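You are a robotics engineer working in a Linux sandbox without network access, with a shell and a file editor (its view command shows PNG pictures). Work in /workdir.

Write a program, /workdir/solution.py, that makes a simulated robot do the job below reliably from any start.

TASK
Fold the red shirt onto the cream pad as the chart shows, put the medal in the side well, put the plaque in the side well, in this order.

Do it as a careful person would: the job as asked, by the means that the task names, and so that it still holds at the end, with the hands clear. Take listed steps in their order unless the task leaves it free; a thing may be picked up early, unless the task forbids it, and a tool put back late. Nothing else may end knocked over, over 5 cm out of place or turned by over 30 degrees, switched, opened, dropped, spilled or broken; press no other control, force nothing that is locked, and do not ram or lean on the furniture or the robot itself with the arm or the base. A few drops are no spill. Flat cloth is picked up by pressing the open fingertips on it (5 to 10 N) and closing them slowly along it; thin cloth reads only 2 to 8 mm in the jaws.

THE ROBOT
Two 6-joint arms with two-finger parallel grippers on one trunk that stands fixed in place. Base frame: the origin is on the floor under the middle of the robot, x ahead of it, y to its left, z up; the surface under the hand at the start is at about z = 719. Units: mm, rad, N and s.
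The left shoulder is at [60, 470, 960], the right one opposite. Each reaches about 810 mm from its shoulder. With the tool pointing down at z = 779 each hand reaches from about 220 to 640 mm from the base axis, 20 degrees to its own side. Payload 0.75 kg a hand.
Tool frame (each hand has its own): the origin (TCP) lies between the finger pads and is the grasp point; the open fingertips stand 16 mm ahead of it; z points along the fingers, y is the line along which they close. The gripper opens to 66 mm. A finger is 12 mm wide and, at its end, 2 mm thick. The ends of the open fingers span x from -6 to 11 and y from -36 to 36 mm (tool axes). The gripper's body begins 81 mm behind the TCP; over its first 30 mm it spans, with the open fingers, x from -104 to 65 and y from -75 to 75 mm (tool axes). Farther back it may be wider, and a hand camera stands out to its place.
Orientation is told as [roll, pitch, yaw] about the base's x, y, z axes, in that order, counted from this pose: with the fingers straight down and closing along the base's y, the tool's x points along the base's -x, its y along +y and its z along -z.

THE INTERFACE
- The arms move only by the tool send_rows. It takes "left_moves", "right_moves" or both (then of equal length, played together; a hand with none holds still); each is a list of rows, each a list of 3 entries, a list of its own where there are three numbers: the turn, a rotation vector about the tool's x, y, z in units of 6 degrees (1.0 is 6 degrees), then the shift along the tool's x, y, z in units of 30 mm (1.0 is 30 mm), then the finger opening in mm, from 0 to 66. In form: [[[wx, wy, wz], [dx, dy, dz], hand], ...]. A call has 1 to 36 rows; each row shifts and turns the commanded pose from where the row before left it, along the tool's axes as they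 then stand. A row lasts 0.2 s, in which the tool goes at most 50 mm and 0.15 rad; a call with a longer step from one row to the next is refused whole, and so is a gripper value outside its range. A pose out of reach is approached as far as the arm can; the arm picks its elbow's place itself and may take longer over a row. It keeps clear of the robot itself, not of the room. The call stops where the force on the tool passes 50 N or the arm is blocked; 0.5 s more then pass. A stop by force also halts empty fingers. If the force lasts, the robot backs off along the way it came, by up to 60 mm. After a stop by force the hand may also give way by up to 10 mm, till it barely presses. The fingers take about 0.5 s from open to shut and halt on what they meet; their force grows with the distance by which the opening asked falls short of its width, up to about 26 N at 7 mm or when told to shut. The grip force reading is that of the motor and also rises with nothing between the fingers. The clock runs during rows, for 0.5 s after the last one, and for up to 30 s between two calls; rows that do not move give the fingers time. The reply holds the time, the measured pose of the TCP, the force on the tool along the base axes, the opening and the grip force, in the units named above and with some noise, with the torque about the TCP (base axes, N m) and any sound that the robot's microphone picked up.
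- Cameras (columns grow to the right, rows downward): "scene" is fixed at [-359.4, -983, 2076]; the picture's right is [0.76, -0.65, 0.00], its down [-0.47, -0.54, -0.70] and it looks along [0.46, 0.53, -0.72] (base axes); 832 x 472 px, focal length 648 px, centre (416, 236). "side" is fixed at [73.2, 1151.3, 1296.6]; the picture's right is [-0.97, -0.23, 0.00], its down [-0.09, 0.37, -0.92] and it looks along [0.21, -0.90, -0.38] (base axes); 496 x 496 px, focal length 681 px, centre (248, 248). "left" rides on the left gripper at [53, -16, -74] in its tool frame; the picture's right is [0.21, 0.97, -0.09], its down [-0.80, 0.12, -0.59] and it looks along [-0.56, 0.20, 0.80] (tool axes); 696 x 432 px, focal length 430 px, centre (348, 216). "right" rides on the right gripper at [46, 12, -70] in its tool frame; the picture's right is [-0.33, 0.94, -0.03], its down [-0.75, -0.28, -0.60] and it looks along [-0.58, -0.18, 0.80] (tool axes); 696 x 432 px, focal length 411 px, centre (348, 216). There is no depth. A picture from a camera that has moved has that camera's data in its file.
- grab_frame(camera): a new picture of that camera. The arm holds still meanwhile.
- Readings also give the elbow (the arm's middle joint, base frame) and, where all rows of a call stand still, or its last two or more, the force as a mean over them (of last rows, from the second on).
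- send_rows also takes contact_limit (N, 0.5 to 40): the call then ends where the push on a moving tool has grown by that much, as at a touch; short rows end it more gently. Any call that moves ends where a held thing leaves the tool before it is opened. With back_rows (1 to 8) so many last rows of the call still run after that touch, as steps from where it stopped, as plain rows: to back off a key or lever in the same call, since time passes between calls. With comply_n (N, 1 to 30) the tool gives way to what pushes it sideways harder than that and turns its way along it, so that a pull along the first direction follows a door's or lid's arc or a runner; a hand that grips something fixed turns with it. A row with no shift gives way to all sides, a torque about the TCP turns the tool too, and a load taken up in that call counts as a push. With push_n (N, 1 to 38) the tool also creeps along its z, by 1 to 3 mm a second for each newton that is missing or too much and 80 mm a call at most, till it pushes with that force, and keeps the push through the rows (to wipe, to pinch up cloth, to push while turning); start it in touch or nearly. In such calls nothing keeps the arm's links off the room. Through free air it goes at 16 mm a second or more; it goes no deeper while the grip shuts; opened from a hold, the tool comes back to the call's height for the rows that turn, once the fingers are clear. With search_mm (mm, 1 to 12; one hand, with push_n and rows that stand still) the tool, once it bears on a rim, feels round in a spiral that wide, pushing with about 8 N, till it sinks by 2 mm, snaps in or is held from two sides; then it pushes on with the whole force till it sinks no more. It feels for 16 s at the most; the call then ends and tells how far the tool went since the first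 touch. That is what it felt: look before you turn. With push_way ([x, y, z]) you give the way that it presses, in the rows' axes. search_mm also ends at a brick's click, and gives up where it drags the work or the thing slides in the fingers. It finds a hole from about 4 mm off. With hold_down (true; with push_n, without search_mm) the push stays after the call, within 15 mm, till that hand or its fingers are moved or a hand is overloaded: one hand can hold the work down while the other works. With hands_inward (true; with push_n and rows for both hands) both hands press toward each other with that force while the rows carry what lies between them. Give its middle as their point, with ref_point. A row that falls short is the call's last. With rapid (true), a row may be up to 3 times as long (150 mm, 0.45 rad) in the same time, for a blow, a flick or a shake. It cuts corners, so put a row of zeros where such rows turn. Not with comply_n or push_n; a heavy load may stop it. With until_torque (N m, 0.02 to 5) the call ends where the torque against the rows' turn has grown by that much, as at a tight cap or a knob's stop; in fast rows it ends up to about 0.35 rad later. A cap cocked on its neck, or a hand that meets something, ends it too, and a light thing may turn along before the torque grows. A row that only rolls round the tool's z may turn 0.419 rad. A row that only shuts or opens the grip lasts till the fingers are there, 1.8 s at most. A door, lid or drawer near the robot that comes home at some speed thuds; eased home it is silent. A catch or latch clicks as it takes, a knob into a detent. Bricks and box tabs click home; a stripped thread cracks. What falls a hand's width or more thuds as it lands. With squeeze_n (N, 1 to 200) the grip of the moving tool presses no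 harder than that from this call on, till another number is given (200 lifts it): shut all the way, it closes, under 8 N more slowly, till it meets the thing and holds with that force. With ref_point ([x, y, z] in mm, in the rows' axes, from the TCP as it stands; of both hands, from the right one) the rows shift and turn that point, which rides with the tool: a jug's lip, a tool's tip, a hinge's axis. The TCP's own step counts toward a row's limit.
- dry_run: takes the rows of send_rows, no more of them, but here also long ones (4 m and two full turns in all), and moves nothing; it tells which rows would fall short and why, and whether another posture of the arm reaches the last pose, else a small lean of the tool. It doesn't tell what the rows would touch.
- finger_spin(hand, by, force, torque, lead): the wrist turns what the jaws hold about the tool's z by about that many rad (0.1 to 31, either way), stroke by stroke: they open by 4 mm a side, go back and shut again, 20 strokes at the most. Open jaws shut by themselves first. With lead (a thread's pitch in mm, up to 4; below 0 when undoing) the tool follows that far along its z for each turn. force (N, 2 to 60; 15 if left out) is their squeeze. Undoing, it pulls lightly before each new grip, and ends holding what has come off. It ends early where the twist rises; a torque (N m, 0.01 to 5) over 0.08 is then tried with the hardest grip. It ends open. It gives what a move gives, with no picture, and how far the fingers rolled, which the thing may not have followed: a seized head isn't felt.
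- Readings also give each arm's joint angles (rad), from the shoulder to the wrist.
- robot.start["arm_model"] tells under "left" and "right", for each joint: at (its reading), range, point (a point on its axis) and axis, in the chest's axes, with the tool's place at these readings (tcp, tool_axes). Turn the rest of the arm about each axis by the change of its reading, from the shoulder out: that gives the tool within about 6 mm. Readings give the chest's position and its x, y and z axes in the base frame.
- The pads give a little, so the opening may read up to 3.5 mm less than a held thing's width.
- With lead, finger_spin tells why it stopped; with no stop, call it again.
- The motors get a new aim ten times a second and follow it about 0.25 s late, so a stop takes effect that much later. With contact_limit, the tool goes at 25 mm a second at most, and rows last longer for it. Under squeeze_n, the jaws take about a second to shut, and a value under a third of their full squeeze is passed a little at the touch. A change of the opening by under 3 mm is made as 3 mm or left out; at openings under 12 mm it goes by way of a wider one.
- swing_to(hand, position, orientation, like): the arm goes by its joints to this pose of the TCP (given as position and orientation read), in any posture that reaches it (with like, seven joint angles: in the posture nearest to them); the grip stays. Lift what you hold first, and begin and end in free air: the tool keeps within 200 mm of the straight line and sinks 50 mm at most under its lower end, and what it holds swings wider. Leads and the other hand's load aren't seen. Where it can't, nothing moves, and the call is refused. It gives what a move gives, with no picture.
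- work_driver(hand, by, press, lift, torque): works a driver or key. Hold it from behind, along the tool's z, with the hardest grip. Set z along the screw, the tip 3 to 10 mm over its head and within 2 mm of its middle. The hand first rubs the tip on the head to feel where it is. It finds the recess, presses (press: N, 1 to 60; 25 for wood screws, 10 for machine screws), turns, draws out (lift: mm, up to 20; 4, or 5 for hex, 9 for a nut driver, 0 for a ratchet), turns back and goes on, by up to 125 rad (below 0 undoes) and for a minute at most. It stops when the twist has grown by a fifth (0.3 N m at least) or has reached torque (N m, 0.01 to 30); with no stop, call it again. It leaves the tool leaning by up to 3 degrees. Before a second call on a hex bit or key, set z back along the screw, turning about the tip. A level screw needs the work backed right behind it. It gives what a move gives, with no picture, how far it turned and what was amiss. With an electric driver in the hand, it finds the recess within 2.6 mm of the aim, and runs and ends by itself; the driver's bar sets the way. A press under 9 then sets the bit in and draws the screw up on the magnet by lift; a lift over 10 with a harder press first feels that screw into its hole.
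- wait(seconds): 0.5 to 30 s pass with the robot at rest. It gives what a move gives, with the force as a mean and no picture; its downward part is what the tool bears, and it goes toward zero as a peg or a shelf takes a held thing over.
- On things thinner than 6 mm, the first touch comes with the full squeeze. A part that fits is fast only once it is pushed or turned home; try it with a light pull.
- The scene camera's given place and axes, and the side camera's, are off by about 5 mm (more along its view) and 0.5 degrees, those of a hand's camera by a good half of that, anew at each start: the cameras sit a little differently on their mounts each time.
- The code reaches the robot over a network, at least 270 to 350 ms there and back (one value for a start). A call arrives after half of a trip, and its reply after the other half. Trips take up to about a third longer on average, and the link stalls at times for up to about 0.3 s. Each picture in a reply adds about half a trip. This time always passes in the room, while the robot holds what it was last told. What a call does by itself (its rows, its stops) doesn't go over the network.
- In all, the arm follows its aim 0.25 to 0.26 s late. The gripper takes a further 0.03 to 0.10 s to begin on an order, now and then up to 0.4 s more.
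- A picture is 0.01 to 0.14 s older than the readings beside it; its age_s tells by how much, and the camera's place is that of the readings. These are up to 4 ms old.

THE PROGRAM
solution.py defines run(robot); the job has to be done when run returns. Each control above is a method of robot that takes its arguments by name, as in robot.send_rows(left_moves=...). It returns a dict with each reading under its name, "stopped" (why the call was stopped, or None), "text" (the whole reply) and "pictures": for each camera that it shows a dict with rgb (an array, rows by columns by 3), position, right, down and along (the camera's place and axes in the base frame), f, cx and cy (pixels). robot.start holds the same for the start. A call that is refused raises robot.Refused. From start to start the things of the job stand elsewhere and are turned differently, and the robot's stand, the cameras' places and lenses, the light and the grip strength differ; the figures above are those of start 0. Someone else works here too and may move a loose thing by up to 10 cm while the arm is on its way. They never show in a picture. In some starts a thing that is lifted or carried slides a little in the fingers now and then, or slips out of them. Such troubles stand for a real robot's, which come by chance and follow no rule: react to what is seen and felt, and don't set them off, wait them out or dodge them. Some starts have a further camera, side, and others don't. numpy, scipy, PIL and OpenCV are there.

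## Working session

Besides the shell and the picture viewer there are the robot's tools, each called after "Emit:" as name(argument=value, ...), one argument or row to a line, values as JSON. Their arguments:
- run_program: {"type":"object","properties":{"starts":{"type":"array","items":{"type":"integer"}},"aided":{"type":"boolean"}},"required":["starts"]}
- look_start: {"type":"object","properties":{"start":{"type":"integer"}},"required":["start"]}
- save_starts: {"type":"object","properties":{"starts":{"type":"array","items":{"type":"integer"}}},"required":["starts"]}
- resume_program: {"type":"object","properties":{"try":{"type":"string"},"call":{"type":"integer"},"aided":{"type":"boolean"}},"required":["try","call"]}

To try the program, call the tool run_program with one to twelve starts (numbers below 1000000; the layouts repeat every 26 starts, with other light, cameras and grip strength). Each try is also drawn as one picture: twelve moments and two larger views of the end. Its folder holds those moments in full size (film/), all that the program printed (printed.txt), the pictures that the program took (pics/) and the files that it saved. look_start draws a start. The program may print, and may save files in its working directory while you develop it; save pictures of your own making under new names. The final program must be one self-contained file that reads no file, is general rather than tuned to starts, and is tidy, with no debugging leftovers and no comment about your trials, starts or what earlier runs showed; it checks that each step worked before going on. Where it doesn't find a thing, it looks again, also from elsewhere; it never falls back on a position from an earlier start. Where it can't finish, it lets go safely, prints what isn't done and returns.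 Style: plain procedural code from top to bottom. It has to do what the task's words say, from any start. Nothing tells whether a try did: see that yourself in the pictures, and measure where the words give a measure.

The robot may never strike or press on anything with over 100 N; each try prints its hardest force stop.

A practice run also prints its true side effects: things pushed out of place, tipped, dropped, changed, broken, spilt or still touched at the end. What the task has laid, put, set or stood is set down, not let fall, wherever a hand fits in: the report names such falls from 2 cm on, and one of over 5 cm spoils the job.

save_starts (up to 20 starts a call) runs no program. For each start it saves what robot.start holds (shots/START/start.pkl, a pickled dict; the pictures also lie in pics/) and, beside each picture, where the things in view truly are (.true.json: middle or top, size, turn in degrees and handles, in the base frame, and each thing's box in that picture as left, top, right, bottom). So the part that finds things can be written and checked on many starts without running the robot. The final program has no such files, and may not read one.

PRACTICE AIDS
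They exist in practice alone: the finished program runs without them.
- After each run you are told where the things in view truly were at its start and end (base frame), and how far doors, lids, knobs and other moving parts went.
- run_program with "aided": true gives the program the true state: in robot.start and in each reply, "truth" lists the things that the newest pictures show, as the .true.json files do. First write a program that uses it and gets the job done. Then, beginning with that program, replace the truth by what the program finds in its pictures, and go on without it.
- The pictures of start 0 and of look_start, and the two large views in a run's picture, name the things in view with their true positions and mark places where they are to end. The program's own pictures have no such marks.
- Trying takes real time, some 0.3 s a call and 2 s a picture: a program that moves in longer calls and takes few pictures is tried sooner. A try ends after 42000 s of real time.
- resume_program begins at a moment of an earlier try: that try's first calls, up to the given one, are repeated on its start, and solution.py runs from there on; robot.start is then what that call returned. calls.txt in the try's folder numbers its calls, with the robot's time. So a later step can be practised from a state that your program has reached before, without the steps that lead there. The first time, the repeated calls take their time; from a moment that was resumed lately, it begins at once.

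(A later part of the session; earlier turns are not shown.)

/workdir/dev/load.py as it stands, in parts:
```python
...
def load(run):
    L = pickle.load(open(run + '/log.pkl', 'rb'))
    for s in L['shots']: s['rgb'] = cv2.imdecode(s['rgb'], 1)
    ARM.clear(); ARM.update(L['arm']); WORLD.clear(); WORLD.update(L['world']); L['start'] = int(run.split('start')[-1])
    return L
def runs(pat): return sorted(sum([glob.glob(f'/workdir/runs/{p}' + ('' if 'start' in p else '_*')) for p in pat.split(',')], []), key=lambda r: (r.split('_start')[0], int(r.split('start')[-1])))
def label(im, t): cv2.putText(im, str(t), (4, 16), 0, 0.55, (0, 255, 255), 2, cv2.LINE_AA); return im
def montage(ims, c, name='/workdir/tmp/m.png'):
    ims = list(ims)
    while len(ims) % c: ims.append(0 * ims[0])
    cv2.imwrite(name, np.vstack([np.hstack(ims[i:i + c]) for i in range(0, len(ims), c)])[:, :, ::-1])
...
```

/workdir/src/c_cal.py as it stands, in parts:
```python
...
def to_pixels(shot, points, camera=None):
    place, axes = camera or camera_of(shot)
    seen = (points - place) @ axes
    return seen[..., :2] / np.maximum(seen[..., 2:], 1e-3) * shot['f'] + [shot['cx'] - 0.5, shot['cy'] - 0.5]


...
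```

```bash
cd /workdir; cat src/c_cal.py src/d_see.py src/e_blocks.py
```

```text
def camera_of(shot, error=None):
    """Place and axes of the camera that took a shot, corrected by the calibration."""
    hand = shot['hand']
    error = ARM[hand]['error'] if error is None else error
    point, R = pose_at(hand, shot['q'] + error[:6])
    offset, axes = ARM[hand]['mount']
    return point + R @ (offset + error[9:]), R @ rot(error[6:9]) @ axes


def to_pixels(shot, points, camera=None):
    place, axes = camera or camera_of(shot)
    seen = (points - place) @ axes
    return seen[..., :2] / np.maximum(seen[..., 2:], 1e-3) * shot['f'] + [shot['cx'] - 0.5, shot['cy'] - 0.5]


def to_plane(shot, pixels, z, camera=None):
    place, axes = camera or camera_of(shot)
    rays = np.c_[(pixels - [shot['cx'] - 0.5, shot['cy'] - 0.5]) / shot['f'], np.ones(len(pixels))] @ axes.T
    return place[:2] + rays[:, :2] * (z - place[2]) / np.minimum(rays[:, 2:], -1e-3)


def grid(low, high, step=1.0):
    return np.stack(np.meshgrid(np.arange(low[0], high[0], step), np.arange(low[1], high[1], step), indexing='ij'), -1)


def from_above(shot, image, places, height=0.0):
    """An image of a shot, laid out over a grid of places at a height over the table."""
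    points = np.concatenate([places, np.full(places.shape[:-1] + (1,), WORLD['z'] + height)], -1)
    return cv2.remap(image, np.clip(to_pixels(shot, points), -9, 9999).astype(np.float32), None, cv2.INTER_LINEAR)


def colours(shot):
    """Redness, blueness and brightness of every pixel."""
    balanced = (shot['rgb'] / ARM[shot['hand']]['cast']).astype(np.float32)
    red, green, blue = cv2.split(cv2.GaussianBlur(balanced, (0, 0), 0.9) + 4)
    return np.log(red / green), np.log(blue / green), np.maximum(np.maximum(red, green), blue)


def is_cloth(shot):
    redness, blueness, brightness = colours(shot)
    return (redness > 0.42) & (redness + 0.4 * blueness > 0.36) & (brightness > 16)


def is_wood(shot):
    redness, blueness, brightness = colours(shot)
    return (redness + 0.4 * blueness < 0.3) & (redness - blueness > 0.17) & (brightness > 30)


def is_pale(shot):
    redness, blueness, brightness = colours(shot)
    return (abs(redness - blueness - 0.03) < 0.15) & (redness < 0.2) & (brightness > 62)


def disc(size):
    return cv2.getStructuringElement(cv2.MORPH_ELLIPSE, (size, size))


def opened(mask, size):
    return cv2.morphologyEx(mask.astype(np.uint8), cv2.MORPH_OPEN, disc(size)) > 0


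def grown(mask, size):
    return cv2.dilate(mask.astype(np.uint8), disc(size)) > 0


def blobs(mask, least=1):
    """The connected parts of a mask, the largest first."""
    _, labels, stats, _ = cv2.connectedComponentsWithStats(mask.astype(np.uint8))
    return [labels == k for k in np.argsort(-stats[:, 4]) if k and stats[k, 4] >= least]


# ---------------------------------------------------------------- calibration

FINGER_CORNERS = np.array([[6.0, -33.5, 0.0], [6.0, 33.5, 0.0]])   # of the open fingers, from the fingertip point
ERROR_SIZES = np.r_[np.radians([0.8, 0.8, 0.8, 3, 3, 3, 0.3, 0.3, 0.3]), 3, 3, 3]   # joints, camera turn, camera place
PATCH = 12   # half the side of a patch of wood grain, in grid cells


def study_fingers(hand, shots):
    """Note what the open fingers hide and the colour cast on their grey; return their corners in the picture."""
    pictures = [cv2.GaussianBlur(shot['rgb'], (0, 0), 0.9) for shot in shots]
    brightest = np.max(pictures, axis=(0, 3))
    fingers = opened(brightest < 0.5 * (np.percentile(brightest, 12) + np.percentile(brightest, 50)), 3)
    grey = np.mean(pictures, axis=0)[~grown(~fingers, 11)].mean(axis=0)
    ARM[hand].update(cast=grey / grey[1], clear=~grown(fingers, 7))
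    pixels = np.argwhere(fingers)[:, ::-1]
    expected = to_pixels(shots[0], FINGER_CORNERS, ARM[hand]['mount'])
    corners = []
    for corner, opposite in (expected, expected[::-1]):
        near = pixels[np.linalg.norm(pixels - corner, axis=1) < 60]
        if not len(near):
            raise Trouble(f'the {hand} fingers are not seen')
        corners.append(near[np.argmax(near @ ([0, -1] + 0.5 * unit(opposite - corner)))])
    return np.array(corners, float)


def wood_grain(shot, places):
    """The grain of the table in a shot, seen from above, and where a whole patch of it is in view."""
    step = places[1, 0, 0] - places[0, 0, 0]
    blur = 0.6 * step * shot['f'] / (shot['position'][2] - WORLD['z'])
    grey = cv2.GaussianBlur(cv2.cvtColor(shot['rgb'], cv2.COLOR_RGB2GRAY).astype(np.float32), (0, 0), blur)
    wood = ~grown(opened(~is_wood(shot), 5), 9) & ARM[shot['hand']]['clear']
    beside_box = abs(into(WORLD['pad'], places)[..., 1]) > 225
    wood = ((from_above(shot, wood.astype(np.float32), places) > 0.99) & beside_box).astype(np.float32)
    grain = np.log(from_above(shot, grey, places) + 8)
    grain -= cv2.GaussianBlur(grain * wood, (0, 0), 3.5) / (cv2.GaussianBlur(wood, (0, 0), 3.5) + 1e-6)
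    return np.clip(grain * wood, -0.06, 0.06), cv2.blur(wood, (2 * PATCH, 2 * PATCH)) > 0.93


def match_grain(first, second, search):
    """Grid cells that show the same patches of wood in two shots."""
    (a, whole_a), (b, whole_b) = first, second
    margin = PATCH + search
    a, b = np.pad(a, margin), np.pad(b, margin)
    cells = cv2.goodFeaturesToTrack(a, 60, 1e-4, PATCH, mask=np.pad(whole_a & whole_b, margin).astype(np.uint8), blockSize=15)
    pairs = []
    for column, row in [] if cells is None else cells[:, 0].astype(int):
        likeness = cv2.matchTemplate(b[row - margin:row + margin + 1, column - margin:column + margin + 1],
                                     a[row - PATCH:row + PATCH + 1, column - PATCH:column + PATCH + 1], cv2.TM_CCOEFF_NORMED)
        i, j = np.unravel_index(likeness.argmax(), likeness.shape)
        if likeness[i, j] > 0.45 and min(i, j) > 0 and max(i, j) < 2 * search:
            before, peak, after = np.array([likeness[i - 1:i + 2, j], likeness[i, j - 1:j + 2]]).T
            shift = np.array([i, j]) - search + (after - before) / (4 * peak - 2 * before - 2 * after + 1e-6)
            pairs.append(np.array([[0, 0], shift]) + [row - margin, column - margin])
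    if len(pairs) < 6:
        return None
    pairs = np.array(pairs)
    agree = cv2.estimateAffine2D(pairs[:, 0].copy(), pairs[:, 1].copy(), ransacReprojThreshold=1.5)[1].ravel() > 0
    return pairs[agree] if agree.sum() >= max(6, 0.4 * len(pairs)) else None


def calibrate(shots, corners, step, search):
    """Fit joint offsets, camera mounts and table height so that all shots agree on the grain of the table."""
    places = grid((120, -680), (880, 900), step)
    grains, matches = [wood_grain(shot, places) for shot in shots], {}
    for pair in itertools.combinations(range(len(shots)), 2):
        cells = match_grain(grains[pair[0]], grains[pair[1]], int(search / step))
        if cells is not None:
            matches[pair] = [to_pixels(shots[k], np.c_[spots, np.full(len(spots), WORLD['z'])])
                             for k, spots in zip(pair, cells.swapaxes(0, 1) * step + places[0, 0])]
    if len(matches) < 8:
        raise Trouble('too little grain was found on the table')

    def errors(values):
        return dict(zip(HANDS, values[:24].reshape(2, 12) * ERROR_SIZES))

    def misfit(values, softness):
        error, z = errors(values), TABLE_Z + 8 * values[24]
        cameras = [camera_of(shot, error[shot['hand']]) for shot in shots]
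        gaps = np.concatenate([to_plane(shots[i], a, z, cameras[i]) - to_plane(shots[j], b, z, cameras[j])
                               for (i, j), (a, b) in matches.items()]).ravel()
        parts = [0.7 * gaps / (1 + (gaps / softness) ** 2) ** 0.35, values]
        for hand, shot in zip(HANDS, shots):
            offset, axes = ARM[hand]['mount']
            mount = offset + error[hand][9:], rot(error[hand][6:9]) @ axes
            parts.append((to_pixels(shot, FINGER_CORNERS, mount) - corners[hand]).ravel() / 1.5)
        return np.concatenate(parts)

    values = np.r_[ARM['left']['error'] / ERROR_SIZES, ARM['right']['error'] / ERROR_SIZES, (WORLD['z'] - TABLE_Z) / 8]
    for softness in (search / 8, 1.0):
        values = least_squares(misfit, values, args=(softness,), max_nfev=25, xtol=1e-4).x
    for hand, error in errors(values).items():
        read = inverse(hand, aim(hand))[0] - ARM[hand]['error'][:6]
        ARM[hand].update(error=error, aim=(*pose_at(hand, read + error[:6]), aim(hand)[2]))
    WORLD['z'] = TABLE_Z + 8 * values[24]


# ---------------------------------------------------------------- finding things

def rectangle(x0, x1, y0, y1):
    return np.array([[x0, y0], [x1, y0], [x1, y1], [x0, y1]], float)


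PAD = rectangle(-119.5, 119.5, -106, 106)   # the box, in the frame of its pad
BOX = rectangle(-130, 130, -202, 117)
WELL_Y, WELL_FLOOR, PAD_TOP, RIM = -153.0, 6.0, 18.0, 32.0
FACES = {'medal': (52, 52), 'plaque': (46, 63)}   # the medal's blue case and the plaque's gold plate
TOP = grid((120, -680), (920, 900), 2)             # the places of a cloth map


def votes(shots, test, places, height=0.0):
    """For each place, how many shots show it passing the test and how many show it failing."""
    yes, no = np.zeros((2,) + places.shape[:2], np.float32)
    for shot in shots:
        passed, clear = test(shot), ARM[shot['hand']]['clear']
        yes += from_above(shot, (passed & clear).astype(np.float32), places, height)
        no += from_above(shot, (~passed & clear).astype(np.float32), places, height)
    return yes, no


def evidence(shots, test, places, height=0.0):
    yes, no = votes(shots, test, places, height)
    return (yes - no) / np.maximum(yes + no, 1)


def best_frame(places, parts, angles):
    """The frame in which polygons cover the most of their maps, and the area covered; parts are (map, polygon)."""
    step = places[1, 0, 0] - places[0, 0, 0]
    half = int(max(np.linalg.norm(polygon, axis=1).max() for _, polygon in parts) / step) + 2
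    around = grid((-half, -half), (half + 1, half + 1)) * step
    best = None, -np.inf
    for angle in angles:
        score = sum(cv2.filter2D(image.astype(np.float32), -1, np.clip(depth(turned(polygon, angle), around) / step + 0.5, 0, 1),
                                 borderType=cv2.BORDER_CONSTANT) for image, polygon in parts) * step ** 2
        if score.max() > best[1]:
            best = np.r_[places.reshape(-1, 2)[score.argmax()], angle], score.max()
    return best


def depth(polygon, points):
    """How far points lie inside a convex polygon whose corners run anticlockwise."""
    sides = np.roll(polygon, -1, axis=0) - polygon
    inward = turned(sides, QUARTER) / np.linalg.norm(sides, axis=1)[:, None]
    return (np.asarray(points)[..., :2] @ inward.T - (polygon * inward).sum(1)).min(-1)


def find_pad(shots):
    """The frame of the cream pad in its black box."""
    places, angles = grid((150, 0), (850, 900), 5), np.arange(-0.7, 0.7, 0.04)
    for _ in range(2):
        pale = evidence(shots, is_pale, places, PAD_TOP)
        black = evidence(shots, lambda shot: ~(is_pale(shot) | is_wood(shot) | is_cloth(shot)), places, PAD_TOP)
        weight = 1.0 if len(angles) > 20 else 0.0
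        frame, area = best_frame(places, [(pale - weight * black, PAD), (weight * black, BOX)], angles)
        places, angles = grid(frame[:2] - 190, frame[:2] + 190), frame[2] + np.arange(-0.04, 0.041, 0.008)
    if area < 0.6 * cv2.contourArea(PAD.astype(np.float32)):
        raise Trouble('the pad is not seen')
    return frame


def find_table(shots):
    """The frame of the table's near right corner."""
    places = grid((0, -850), (900, 900), 3)
    yes, no = votes(shots, lambda shot: is_wood(shot) | is_cloth(shot), places)
    top = np.where(depth(BOX, into(WORLD['pad'], places)) > -12, 0, np.clip(yes - 1.5 * no, -1, 1))

    def edge(along, weights):
        order = np.argsort(-along)
        gain = np.cumsum(weights[order])
        return gain.max(), along[order][gain.argmax()]

    front = (top != 0) & (abs(into(WORLD['pad'], places) - [-150, -280]) < [250, 560]).all(-1)
    _, near, angle = max((*edge(turned(places[front], -angle)[:, 0], top[front]), angle) for angle in np.arange(-0.5, 0.5, 0.005))
    along = turned(places, -angle)
    band = abs(along[..., 0] - near - 200) < 170
    return np.r_[turned([near, edge(along[band][:, 1], top[band])[1]], angle), angle]


def look(hand, xy, distance, wide=None):
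    """A picture of a place, with the other hand out of the way."""
    goals = {hand: viewpoint(hand, xy, distance, wide)}
    if np.linalg.norm(aim(other(hand))[0] - rest(other(hand))[0]) > 30:
        goals[other(hand)] = rest(other(hand))
    swing(goals)
    return photograph(hand)


def fit_box(shots, frame):
    """The pad's frame, refined by the outline of the box against the wood."""
    outline = []
    for shot in shots:
        wood = opened(is_wood(shot), 5)
        black = opened(~(wood | is_pale(shot) | is_cloth(shot)) & ARM[shot['hand']]['clear'], 3)
        pixels = np.argwhere(grown(wood, 3) & grown(black, 3))[:, ::-1]
        outline.append([to_plane(shot, pixels, WORLD['z'] + height) for height in (0, RIM)])
    outline = np.concatenate(outline, axis=1)

    def misfit(guess):
        return depth(BOX, into(guess, outline)).max(0)

    for softness in (8.0, 1.5):
        frame = least_squares(misfit, frame, loss='arctan', f_scale=softness, x_scale=[1, 1, 0.005]).x
    if (abs(misfit(frame)) < 3).sum() < 400:
        raise Trouble('the outline of the box is not seen')
    return frame


def find_block(shot, name, near, radius):
    """Frame of the medal or the plaque, its x along the longer side, or None if it is not near this place."""
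    redness, blueness, brightness = colours(shot)
    feature = np.clip(blueness - redness, -0.5, 0.4) if name == 'medal' else np.log(brightness) - redness - blueness / 2
    feature[~ARM[shot['hand']]['clear'] | grown(is_cloth(shot) & (brightness > 70), 3)] = np.nan
    around = grid((-radius - 45, -radius - 45), (radius + 45, radius + 45))
    best = 0.13, None
    for angle in np.arange(0, QUARTER if name == 'medal' else np.pi, 0.035):
        places = out_of(np.r_[near[:2], angle], around)
        image = from_above(shot, feature, places, 11 if name == 'medal' else 17)
        slopes = [np.nan_to_num(np.clip(np.roll(image, -2, k) - np.roll(image, 2, k), -0.5, 0.5)) for k in (0, 1)]
        free = depth(rectangle(15, 480, 15, 780), into(WORLD['table'], places)) > 0
        for scale in np.arange(0.9, 1.13, 0.04):
            short, long = np.round(np.array(FACES[name]) * scale / 2).astype(int)
            ends, sides = cv2.blur(slopes[0], (2 * short - 3, 1)), cv2.blur(slopes[1], (1, 2 * long - 3))
            edges = np.array([np.roll(ends, long, 0), -np.roll(ends, -long, 0),
                              np.roll(sides, short, 1), -np.roll(sides, -short, 1)])
            score = (0.8 * edges.min(0) + 0.2 * edges.mean(0)) * free
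            if score.max() > best[0]:
                best = score.max(), np.r_[places.reshape(-1, 2)[score.argmax()], angle]
    STATE['score'] = best[0]  #DEV
    return best[1]


def cloth_map(shots, height):
    """The places of TOP that the shirt covers, and those along its outline that no shot shows."""
    yes, no = votes(shots, is_cloth, TOP, height)
    parts = blobs(opened((yes > 0.8 * no + 0.1) & (into(WORLD['table'], TOP)[..., 0] < 560), 3), 300)
    cloth = ndimage.binary_fill_holes(parts[0]) if parts else np.zeros(yes.shape, bool)
    return cloth, grown(cloth, 5) & ~cloth & (yes + no < 0.5)


def see_cloth(xy, wide=None, height=6.0, distance=450):
    """Map of the shirt, from as many pictures as it takes to see all of its outline."""
    shots, elsewhere = [], [out_of(WORLD['table'], [200, y]) for y in (250, 900, 520)]
    for _ in range(6):
        shots.append(look('left' if xy[1] > 0 else 'right', xy, distance, wide))
        cloth, hidden = cloth_map(shots, height)
        if not cloth.any():
            if not elsewhere:
                raise Trouble('the shirt is not seen')
            xy = elsewhere.pop()
        elif blobs(hidden, 25):
            gap = TOP[blobs(hidden)[0]]
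            xy, wide = gap[np.linalg.norm(gap - TOP[cloth].mean(0), axis=1).argsort()[len(gap) * 3 // 4]], None
        else:
            break
    return cloth


def covered(cloth, points):
    cells = np.round((np.asarray(points) - TOP[0, 0]) / 2).astype(int)
    return cloth[tuple(np.moveaxis(np.clip(cells, 0, np.array(cloth.shape) - 1), -1, 0))]


def outmost(points, direction):
    """The middle of the points that lie farthest in a direction."""
    along = turned(points, -direction)[:, 0]
    return points[along > along.max() - 3].mean(0)


def fit_rectangle(cloth, angle):
    """Frame and size of the folded shirt, its x being the axis nearest to the angle."""
    points = TOP[cloth]

    def sides(turn):
        local, found = turned(points, -turn), []
        for along, across in (local.T, local.T[::-1]):
            lanes = np.round((across - across.min()) / 6).astype(int)
            used = np.unique(lanes)
            found += [ndimage.minimum(along, lanes, used), ndimage.maximum(along, lanes, used)]
        return [np.median(side) for side in found], sum(np.minimum(abs(side - np.median(side)), 15).sum() for side in found)

    angle = min(angle + np.arange(-0.78, 0.78, 0.01), key=lambda turn: sides(turn)[1])
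    x0, x1, y0, y1 = sides(angle)[0]
    return np.r_[turned([(x0 + x1) / 2, (y0 + y1) / 2], angle), angle], np.array([x1 - x0, y1 - y0])


def survey():
    """Photograph the table from both hands, high and low and at many turns of the wrists, and measure it."""
    shots = []
    for left, right, wide in (((430, 430), (380, -430), QUARTER), ((430, 280), (400, -80), QUARTER),
                              ((420, 60), (420, -280), 0)):
        swing({'left': viewpoint('left', left, 520, wide), 'right': viewpoint('right', right, 520, wide)})
        shots += [photograph(hand) for hand in HANDS]
    high = list(shots)
    for left, right in (((400, 60, 150, -1.9), (560, -280, 130, 1.9)), ((600, 120, 130, -1.2), (380, -200, 150, 0.9)),
                        ((540, 40, 130, -0.3), (500, -330, 110, -0.4)), ((440, 170, 150, 1.0), (520, -90, 150, -1.4))):
        swing({hand: at(hand, place[:2], *place[2:], 66.0) for hand, place in zip(HANDS, (left, right))})
        shots += [photograph(hand) for hand in HANDS]
    corners = {hand: study_fingers(hand, shots[k::2]) for k, hand in enumerate(HANDS)}
    for step, search in ((2, 90), (1.5, 15)):
        WORLD['pad'] = find_pad(high[::2])
        calibrate(shots, corners, step, search)
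    WORLD['pad'] = fit_box(high[::2], WORLD['pad'])
    WORLD['table'] = find_table(high)


# ---------------------------------------------------------------- the medal and the plaque

GRIP_HEIGHT = 7.0   # of the fingertips over a block's underside


def table_edge(y):
    """The x of the table's near edge."""
    table = WORLD['table']
    return table[0] - (y - table[1]) * np.tan(table[2])


def box_edge(x):
    """The y of the box's right side."""
    corner = out_of(WORLD['pad'], BOX[0])
    return corner[1] + (x - corner[0]) * np.tan(WORLD['pad'][2])


def seek_block(name):
    """Look for a block where it was last, and then all over the table."""
    places = [WORLD[name][:2]] if name in WORLD else []
    places += list(out_of(WORLD['table'], [[140, 210], [260, 210], [100, 100], [300, 90], [120, 380], [300, 400], [150, 600]]))
    for xy in places:
        frame = find_block(look('left' if xy[1] > -60 else 'right', xy, 430), name, xy, 150)
        if frame is not None:
            WORLD[name] = frame
            return frame
    raise Trouble(f'the {name} is not seen')


def block_poses(hand, name, frame, goal):
    """Poses to take a block and to set it down level at the goal frame, as upright as both places allow."""
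    turns = np.arange(0, 6, QUARTER if name == 'medal' else np.pi)
    for tilt in sorted(np.arange(-0.8, 0.81, 0.05), key=abs):
        options = []
        for turn, end_turn in itertools.product(turns, (QUARTER, -QUARTER) if name == 'medal' else turns):
            poses = [(over(place, GRIP_HEIGHT), tool_axes(place[2] + more, tilt, place[2] + more), 66.0)
                     for place, more in ((frame, turn), (goal, end_turn))]
            solutions = [inverse(hand, pose) for pose in poses]
            if min(spare for _, spare in solutions) > 0.06:
                options.append((sum(q[5] ** 2 for q, _ in solutions), poses))
        if options:
            return min(options, key=lambda option: option[0])[1]
    raise Trouble(f'the {name} is out of reach')


def carry_block(hand, name, goal, floor=0.0):
    """Try once to take a block and set it down at the goal frame."""
    grip, _ = block_poses(hand, name, WORLD[name], goal)
    swing({hand: hover(hand, grip, 110), other(hand): rest(other(hand))})
    frame = find_block(photograph(hand), name, WORLD[name], 25)
    if frame is None or abs(wrap(frame[2] - WORLD[name][2], QUARTER)) > 0.3:
        return
    closer, put = block_poses(hand, name, frame, goal)
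    if np.linalg.norm(rotvec(closer[1].T @ grip[1])) > 0.5:
        swing({hand: raised(closer, 95)})
    move({hand: raised(closer, 55)}, {hand: raised(closer, 35)})
    trim([hand])
    move({hand: closer}, step=20)
    move({hand: raised(closer, 0, 0.0)}, squeeze_n=20)
    held = width(hand)
    if held > 40:
        move({hand: raised(closer, 15, 0.0)})
        WORLD[name] = goal
        height = RIM + 22 if floor else 18
        move({hand: raised(closer, height, 0.0)})
        swing({hand: raised(put, height, 0.0)})
        trim([hand])
        if width(hand) > 40:
            move({hand: raised(put, floor - 3, 0.0)}, step=12)
    opening = min(held + 9, 66.0) if floor else 66.0
    move({hand: raised(aim(hand), 0, opening)}, squeeze_n=200)
    move({hand: raised(aim(hand), 100)})


def park_blocks():
    """Set the medal and the plaque at the end of the table, to make room for the shirt."""
    table = WORLD['table']
    first = max(55, (270 - out_of(table, [0, 52])[0]) / np.cos(table[2]))
    for k, name in enumerate(FACES):
        goal = np.r_[out_of(table, [first + 105 * k, 52]), table[2] + QUARTER * (name == 'medal')]
        for _ in range(4):
            if into(table, seek_block(name))[1] < 85:
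                break
            carry_block('right', name, goal)
```

```bash
cd /workdir; cat dev/load.py dev/g.py dev/s.py dev/z.py; cat tmp/f_cloth_v1.py | sed -n '55,170p'
```

```text
import glob, pickle, sys, time, json
for f in sorted(glob.glob('/workdir/src/*.py')): exec(compile(open(f).read(), f, 'exec'))
np.set_printoptions(precision=1, suppress=True, linewidth=200)
def load(run):
    L = pickle.load(open(run + '/log.pkl', 'rb'))
    for s in L['shots']: s['rgb'] = cv2.imdecode(s['rgb'], 1)
    ARM.clear(); ARM.update(L['arm']); WORLD.clear(); WORLD.update(L['world']); L['start'] = int(run.split('start')[-1])
    return L
def runs(pat): return sorted(sum([glob.glob(f'/workdir/runs/{p}' + ('' if 'start' in p else '_*')) for p in pat.split(',')], []), key=lambda r: (r.split('_start')[0], int(r.split('start')[-1])))
def label(im, t): cv2.putText(im, str(t), (4, 16), 0, 0.55, (0, 255, 255), 2, cv2.LINE_AA); return im
def montage(ims, c, name='/workdir/tmp/m.png'):
    ims = list(ims)
    while len(ims) % c: ims.append(0 * ims[0])
    cv2.imwrite(name, np.vstack([np.hstack(ims[i:i + c]) for i in range(0, len(ims), c)])[:, :, ::-1])
def loadcal(r):
    L=load(r); A,W=pickle.load(open(r+'/cal.pkl','rb')); ARM.update(A); WORLD.update(W); return L
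class Map:
    def __init__(s,shots,lo,hi,step,height=0):
        s.P=grid(lo,hi,step); s.hi=s.P[-1,-1]; s.step=step; a=0; w=1e-6
        for sh in shots:
            k=from_above(sh,ARM[sh['hand']]['clear'].astype(np.float32),s.P,height)[...,None]
            a=a+k*from_above(sh,(sh['rgb']/ARM[sh['hand']]['cast']).astype(np.float32),s.P,height); w=w+k
        s.im=(255*np.clip(a/w/200,0,1)**.8).astype(np.uint8)[::-1,::-1].copy()
    def px(s,p): return np.round((s.hi-np.asarray(p,float)[...,:2])/s.step)[...,::-1].astype(np.int32)
    def poly(s,p,c=(0,255,255),closed=True): cv2.polylines(s.im,[s.px(p).reshape(-1,1,2).copy()],closed,c,1,cv2.LINE_AA); return s
    def dots(s,ps,c=(0,255,0),r=2):
        for p in s.px(np.atleast_2d(ps)): cv2.circle(s.im,tuple(int(v) for v in p),r,c,-1)
        return s
    def lab(s,t): return label(s.im,t)
# g.py runs slice cols [step] : mosaics of each see_cloth group
exec(open('/workdir/dev/load.py').read())
a=sys.argv; step=float(a[4]) if len(a)>4 else 2; ims=[]; half=float(a[5]) if len(a)>5 else 0
for r in runs(a[1]):
    L=load(r); G=[]; last=None
    for s in L['shots']:
        if 'see_cloth' in s['stage']:
            if last is None or last['stage']!=s['stage'] or s['n']-last['n']>4: G.append([])
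            G[-1].append(s); last=s
        else: last=None
    for g in eval('G['+a[2]+']'):
        t=g[-1]['truth'].get('red shirt'); WORLD.update(g[-1]['world']); lo,hi=(170,-420),(770,330); h=6
        if half:
            c=TOP[cloth_map(g,10)[0]].mean(0).round(); lo,hi=c-half,c+half-.01; h=35 if into(WORLD['pad'],c)[1]>-150 else 10
        m=Map(g,lo,hi,step,h).poly(out_of(WORLD['pad'],PAD))
        if not half: m.dots(grid((200,-400),(800,400),100).reshape(-1,2),(0,255,255),1).dots([400,0],(0,255,255),3)
        if t: m.dots(t['own_corners']+[t['neck']])
        ims.append(m.lab('%d #%d %s'%(L['start'],g[0]['n'],g[0]['stage'].split('/see_cloth')[0].split('/')[-1][:14])))
montage(ims,int(a[3])); print(len(ims))
# s.py runs stage-substring slice cols scale : raw shots
exec(open('/workdir/dev/load.py').read())
import re
a=sys.argv; ims=[]
for r in runs(a[1]):
    L=load(r); S=[s for s in L['shots'] if re.search(a[2],s['stage'])]
    for s in eval('S['+a[3]+']'): ims.append(label(cv2.resize((255*(s['rgb']/255)**.75).astype(np.uint8),None,fx=float(a[5]),fy=float(a[5]),interpolation=cv2.INTER_AREA),'%d #%d %s'%(L['start'],s['n'],s['hand'])))
montage(ims,int(a[4])); print(len(ims))
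# z.py run glob slice cols [size]: crops round the shirt, enlarged
import sys, glob, os, cv2, numpy as np
a=sys.argv; S=int(a[5]) if len(a)>5 else 450; ims=[]
for run in sorted(glob.glob(f'/workdir/runs/{a[1]}*')):
    fs=[f for f in sorted(glob.glob(run+'/'+a[2]+'.png')) if not os.path.basename(f).startswith('000')]
    for f in eval('fs['+a[3]+']'):
        im=cv2.imread(f); b,g,r=im.astype(float).transpose(2,0,1)+5
        m=cv2.morphologyEx(((r>1.6*g)&(r>1.5*b)&(g<1.45*b)).astype(np.uint8),cv2.MORPH_OPEN,np.ones((3,3)))
        n,l,st,_=cv2.connectedComponentsWithStats(cv2.dilate(m,np.ones((5,5))))
        if n<2: continue
        x,y,w,h,_=st[1+st[1:,4].argmax()]; s=max(w,h)*1.35+30
        k=S/s; M=np.array([[k,0,S/2-k*(x+w/2)],[0,k,S/2-k*(y+h/2)]])
        c=cv2.warpAffine(im,M,(S,S),flags=cv2.INTER_CUBIC); c=(255*(c/255.)**0.7).astype(np.uint8)
        cv2.putText(c,run.split('start')[-1]+' '+os.path.basename(f)[:-4],(4,18),0,0.6,(0,255,255),2,cv2.LINE_AA); ims.append(c)
c=int(a[4])
while len(ims)%c: ims.append(0*ims[0])
cv2.imwrite('/workdir/tmp/m.png',np.vstack([np.hstack(ims[i:i+c]) for i in range(0,len(ims),c)])); print(len(ims))
        move({hand: raised(grip, 45) for hand, grip in grips.items()})
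    raise Trouble('the shirt could not be pinched')


def check_hold(hands):
    if min(width(hand) for hand in hands) < 0.4:
        raise Trouble('the shirt slipped out of the fingers')


def let_go(hands, opening=34.0):
    move(*[{hand: raised(aim(hand), height, opening) for hand in hands} for height in (0, 0, 12, 90)])


# ---------------------------------------------------------------- spreading and folding

SPAN = 445.0        # between the grips on the two sleeve tips
SIDE_LENGTH = 305.0  # between the grips on a sleeve tip and on the hem corner below it


def take_sleeves():
    """Draw the heap out by the sleeve that sticks out to the left, and take the other sleeve."""
    cloth = see_cloth(out_of(WORLD['table'], [170, 470]))
    points = TOP[cloth]
    middle = points.mean(0)
    leftward = points[abs(wrap(heading((points - middle).T) - 1.92)) < 1.05]
    tip = outmost(points, heading(leftward[np.linalg.norm(leftward - middle, axis=1).argmax()] - middle))
    heap = np.r_[tip, heading(tip - middle) - QUARTER]
    say('heap', middle, heap * [1, 1, 57.3], into(heap, truth_corners()))  #DEV
    swing({'right': rest('right')})
    pinch({'left': level('left', out_of(heap, [-7, -12]), heap[2] - QUARTER, 50.0)}, cloth)
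    yaw = yaw_of(aim('left'))
    move(*[{'left': at('left', out_of(heap, [0, y]), height, yaw, 0.0, 0.15)} for y, height in ((25, 170), (95, 260), (135, 290))])
    check_hold(['left'])
    swing({'right': viewpoint('right', out_of(heap, [40, -150]), 300)})
    photograph('right')
    other_tip = truth_corners()[2]  #DEV
    say('B', into(heap, truth_corners()))  #DEV
    grip = level('right', other_tip + turned([-20, 15], heap[2]), heap[2] + QUARTER, 40.0)
    swing({'right': raised(grip, 105, 66.0)}); photograph('right')  #DEV
    pinch({'right': grip})


def lay_by_sleeves():
    """Shake the shirt out by its sleeves and lay it down, hem first, with its left side in reach of both hands."""
    hem_y = min(190, box_edge(600) - 60)
    hem = np.array([60 + np.sqrt(635 ** 2 - (470 - hem_y) ** 2), hem_y])
    end = np.array([max(270, table_edge(100) + 40), min(hem_y - 58, 110)])
    end[1] = min(end[1], np.sqrt(635 ** 2 - (end[0] - 60) ** 2) - 470)
    frame = np.r_[end, np.clip(heading(hem - end) + 0.27, 0.45, 0.7)]
    short = max(0, 329 - np.linalg.norm(hem - end))
    say('lay1', hem, frame, short)  #DEV

    def both(x, height):
        return {hand: at(hand, out_of(frame, [x, y]), height, frame[2] - SIDE[hand] * QUARTER, 0.0, 0.3)
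                for hand, y in zip(HANDS, (0, -SPAN))}

    move({'left': at('left', out_of(frame, [150, 50]), 330, frame[2] / 2 - QUARTER, 0.0, 0.3),
          'right': at('right', out_of(frame, [50, -270]), 280, frame[2] / 2 + QUARTER, 0.0, 0.3)}, both(150, 400))
    check_hold(HANDS)
    move(both(300 - short, 370), both(270 - short, 290), both(50 - short / 4, 40), both(0, 15))
    check_hold(HANDS)
    let_go(HANDS)
    return frame


def plan_strip():
    """Frame for the near fold, at its hem end: on the table, clear of the other things, and in reach."""
    table, options = WORLD['table'], []
    for x, y, turn in itertools.product(np.arange(0, 150, 8), np.arange(450, 760, 12), np.arange(-0.4, 0.31, 0.05)):
        frame = np.r_[out_of(table, [x, y]), table[2] + turn]
        hem, shoulder_fold, far_hem, far_sleeve, collar = out_of(frame, [[0, 0], [0, -400], [230, 0], [315, -325], [90, -425]])
        faults = [20 - into(table, hem)[0], 20 - into(table, shoulder_fold)[0], 270 - hem[0], 290 - shoulder_fold[0],
                  hem[1] + 55 - box_edge(hem[0]), far_hem[1] + 55 - box_edge(far_hem[0]), 135 - into(table, collar)[1],
                  (reach('left', far_hem) - 610) / 2, (reach('right', far_sleeve) - 610) / 2]
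        options.append((np.sum(np.maximum(faults, 0) ** 2) + (30 * frame[2]) ** 2 + ((hem[1] - 130) / 20) ** 2, frame))
    return min(options, key=lambda option: option[0])[1]


def lay_and_fold_near_side(laid):
    """Lift the shirt by its left side, lay it down across the table and fold that side in."""
    cloth = see_cloth(out_of(laid, [160, -60]), laid[2])
    points = TOP[cloth]
    local = into(laid, points)
    sleeve = outmost(points[local[:, 0] < 60], laid[2] + 1.9)
    corner = outmost(points[local[:, 0] > 150], laid[2] + 0.9)
    say('A,C', sleeve, corner, truth_corners()[[3, 0]])  #DEV
    grips = {'left': edge_grip('left', cloth, corner + turned([-18, -14], laid[2]), laid[2]),
             'right': edge_grip('right', cloth, sleeve + turned([8, -18], laid[2]), laid[2] - 0.45)}
    pinch(grips, cloth)
    frame = plan_strip()
    say('strip', frame, into(WORLD['table'], frame))  #DEV
    turn = frame[2] + QUARTER - laid[2]
    yaws = {hand: yaw_of(aim(hand)) for hand in HANDS}
    yaws = {hand: laid[2] + wrap(yaw - laid[2]) for hand, yaw in yaws.items()}

    def both(left, right, twist=0.0, share=1.0, opening=0.0):
        return {hand: at(hand, out_of(frame, place[:2]), place[2], yaws[hand] + turn * share - twist * (hand == 'right'), opening, 0.3)
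                for hand, place in zip(HANDS, (left, right))}

    def side(left_x, left_height, right_x, right_height, twist=0.0, opening=0.0):
        return both((left_x, -16, left_height), (right_x, -16 - SIDE_LENGTH, right_height), twist, 1.0, opening)

    start = [into(frame, aim(hand)[0][:2] + turned(shift, laid[2])) for hand, shift in zip(HANDS, ([-30, -30], [0, -70]))]
    move(both((*start[0], 140), (*start[1], 70), 0, 0), both((210, 10, 400), (37, -228, 275), 0.9, 0.5),
         both((130, -10, 540), (122, -274, 360), 2.0), side(260, 460, 260, 497, 3.0))
    check_hold(HANDS)
    trim(HANDS)
    move(side(340, 450, 390, 497, 3.0), side(320, 400, 345, 457, 3.0), side(100, 155, 100, 237, 3.0),
         side(45, 95, 40, 182, 2.6), side(-12, 45, -78, 112, 0.8))
    check_hold(HANDS)
    move(side(0, 36, -45, 85, 0.2), side(22, 34, 15, 82), side(42, 26, 70, 58), side(54, 16, 108, 28), side(58, 11, 116, 13),
         side(58, 11, 116, 13, 0, 20.0), side(60, 18, 131, 13, 0, 20.0), side(62, 35, 156, 16, 0, 20.0),
         side(62, 90, 156, 90, 0, 20.0))
    return frame
```

```bash
cd /workdir; python3 dev/g.py 042_start0,042_start3 1: 3 1.5; for s in 0 3 17 24; do echo == $s; grep -E "^(heap|drawn|C |strip|far|S )" runs/042_start$s/out.txt; done; grep -B3 Traceback runs/042_start7/out.txt | cut -c1-220; grep -B4 Traceback runs/042_start20/out.txt | cut -c1-220;  grep -B4 Traceback runs/042_start24/out.txt | cut -c1-220
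```

```text
6
== 0
heap [336.31 -91.88] [295.2   20.    20.18] [[-56.0, -125.0], [5.0, -121.0], [4.0, -194.0], [7.0, -1.0], [56.0, -111.0]]
heap [ 363.74 -137.75] [334.75 -19.5   13.77] [[-59.0, -123.0], [6.0, -123.0], [5.0, -196.0], [7.0, -2.0], [58.0, -112.0]]
drawn [[-65.0, 14.0], [3.0, -3.0], [47.0, -160.0], [3.0, 130.0], [78.0, 77.0]]
C [[-54.0, 28.0], [7.0, -7.0], [46.0, -160.0], [134.0, -117.0], [117.0, 11.0]]
strip [288.09 125.45   0.01] [ 64. 654.] {'left': np.float64(-1.5707963267948966), 'right': np.float64(-0.28920367320510376)}
S [[504,125,1210],[532,127,1063],[514,133,839],[486,-189,1164],[497,-97,933]] top 1248
far [284.94 182.4   -0.03] collar 44.42377744829005 D,B [[ 137.15   -0.  ]
== 3
heap [ 348.55 -194.96] [326.67 -74.89  10.33] [[-44.0, -127.0], [18.0, -121.0], [18.0, -194.0], [15.0, -2.0], [68.0, -110.0]]
heap [ 371.47 -152.3 ] [346.   -31.    11.86] [[-49.0, -126.0], [18.0, -124.0], [14.0, -199.0], [16.0, -2.0], [68.0, -113.0]]
drawn [[-67.0, 9.0], [11.0, 2.0], [56.0, -159.0], [12.0, 129.0], [98.0, 73.0]]
C [[-51.0, 22.0], [12.0, -1.0], [55.0, -159.0], [140.0, -114.0], [137.0, 18.0]]
strip [274.7   38.02   0.06] [ 56. 654.] {'left': np.float64(-1.5707963267948966), 'right': np.float64(-0.28920367320510376)}
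S [[493,48,1218],[551,106,1109],[474,71,873],[494,-261,1175],[505,-160,946]] top 1258
far [262.   130.24   0.  ] collar 67.99999999999983 D,B [[ 111.52   -0.  ]
== 17
heap [484.09  33.28] [386.67 108.44  52.35] [[-51.0, -129.0], [11.0, -125.0], [11.0, -198.0], [10.0, -5.0], [61.0, -114.0]]
heap [ 469.64 -150.51] [389.   -56.67  40.68] [[-50.0, -126.0], [16.0, -130.0], [16.0, -204.0], [11.0, -4.0], [68.0, -119.0]]
drawn [[-98.0, 122.0], [15.0, -18.0], [57.0, -163.0], [6.0, 125.0], [78.0, 75.0]]
C [[-15.0, 125.0], [15.0, -19.0], [57.0, -163.0], [135.0, -123.0], [122.0, 18.0]]
strip [343.19 125.99   0.08] [ 56. 570.] {'left': np.float64(-1.5707963267948966), 'right': np.float64(-0.2892036732051033)}
== 24
heap [510.8   48.99] [462.   160.25  23.68] [[-52.0, -128.0], [10.0, -124.0], [8.0, -197.0], [10.0, -5.0], [60.0, -114.0]]
heap [ 461.93 -135.53] [384.67 -37.56  38.26] [[-49.0, -125.0], [15.0, -131.0], [13.0, -205.0], [10.0, -4.0], [66.0, -122.0]]
drawn [[-63.0, 4.0], [16.0, -12.0], [53.0, -170.0], [8.0, 128.0], [78.0, 68.0]]
C [[-58.0, 16.0], [16.0, -14.0], [52.0, -169.0], [138.0, -120.0], [118.0, 22.0]]
strip [354.64 144.03  -0.11] [ 16. 630.] {'left': np.float64(-1.570796326794897), 'right': np.float64(-0.28920367320510376)}
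#43 shot 19 right park_blocks/carry_block S [[295,149,719],[355,165,717],[367,92,717],[334,282,717],[403,183,718]] top 781
#44 t75 r85 park_blocks/carry_block/move | r [ 240 -204   35] e[-4 -3 -7] F[ 0 -2  1] w65.6 
#45 t77 r86 park_blocks/carry_block/move | r [ 241 -200   27] e[0 0 0] F[2 0 6] w65.6 {'stops so far': '1, the hardest at 55 N', 'stopped in row 2 (right hand)': "the force on the tool passed its limit at 55 N (the readi
Traceback (most recent call last):
#28 t55 r71 park_blocks/carry_block/move | r [ 356 -364    6] e[ 0 -2 -1] F[-1  0  4] w52.2 
#29 t56 r72 park_blocks/carry_block/move | r [ 358 -364   23] e[ 2 -1  1] F[ 0  0 -2] w52.2 
#30 t58 r73 park_blocks/carry_block/move | r [ 358 -364   25] e[ 2 -1  0] F[ 1  1 -3] w52.2 
#31 t60 r75 park_blocks/carry_block/swing | r [ 270 -515   23] e[0 0 0] F[ 1  0 -2] w34.5 {'stopped in row 5 (right hand)': 'the held thing left the tool; the commanded pose is now the measured one'}
Traceback (most recent call last):
#77 t130 r451 take_side/pinch | l [329 -52   9] e[ 3 -7  7] F[ 4 -5  1] w4.3 
strip [354.64 144.03  -0.11] [ 16. 630.] {'left': np.float64(-1.570796326794897), 'right': np.float64(-0.28920367320510376)}
REFUSED row 1 steps farther than a row can; nothing moved
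#77 t130 r460 lay_and_fold_near_side/move | l [329 -52   9] e[ 3 -7  7] F[ 4 -5  1] w4.3 | r [563 -41 184] e[ 4 -1 -1] F[-5 -4 -1] w2.7 
Traceback (most recent call last):
--
Refused: row 1 steps farther than a row can; nothing moved

During handling of the above exception, another exception occurred:

Traceback (most recent call last):
```

View /workdir/tmp/m.png

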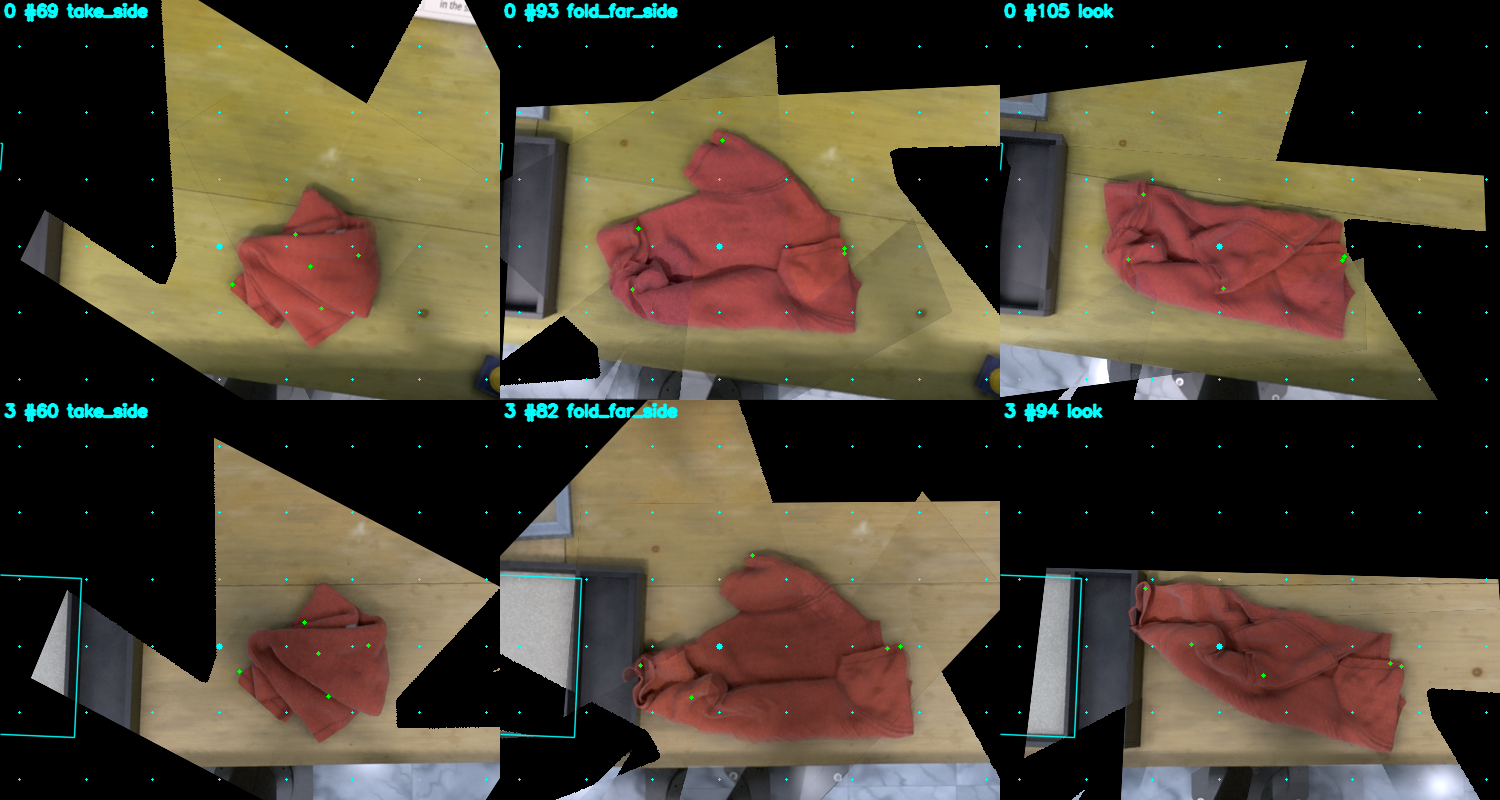

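```bash
cd /workdir; cat > tmp/v.py <<'E'
exec(open('/workdir/dev/load.py').read())
ims=[]
for r in runs('042'):
    L=load(r); S=[s for s in L['shots'] if s['stage']=='take_side']
    for s in S:
        im=(255*(s['rgb']/255)**.75).astype(np.uint8); t=s['truth']['red shirt']
        for p,n in zip(to_pixels(s,np.array(t['own_corners']+[t['neck']],float)),'CDBAN'):
            p=tuple(int(v) for v in np.clip(p,-999,9999)); cv2.circle(im,p,3,(0,255,0),-1); cv2.putText(im,n,p,0,.6,(0,255,0),2)
        ims.append(label(im,L['start']))
montage(ims,2)
E
python3 tmp/v.py
```

```text
(no output)
```

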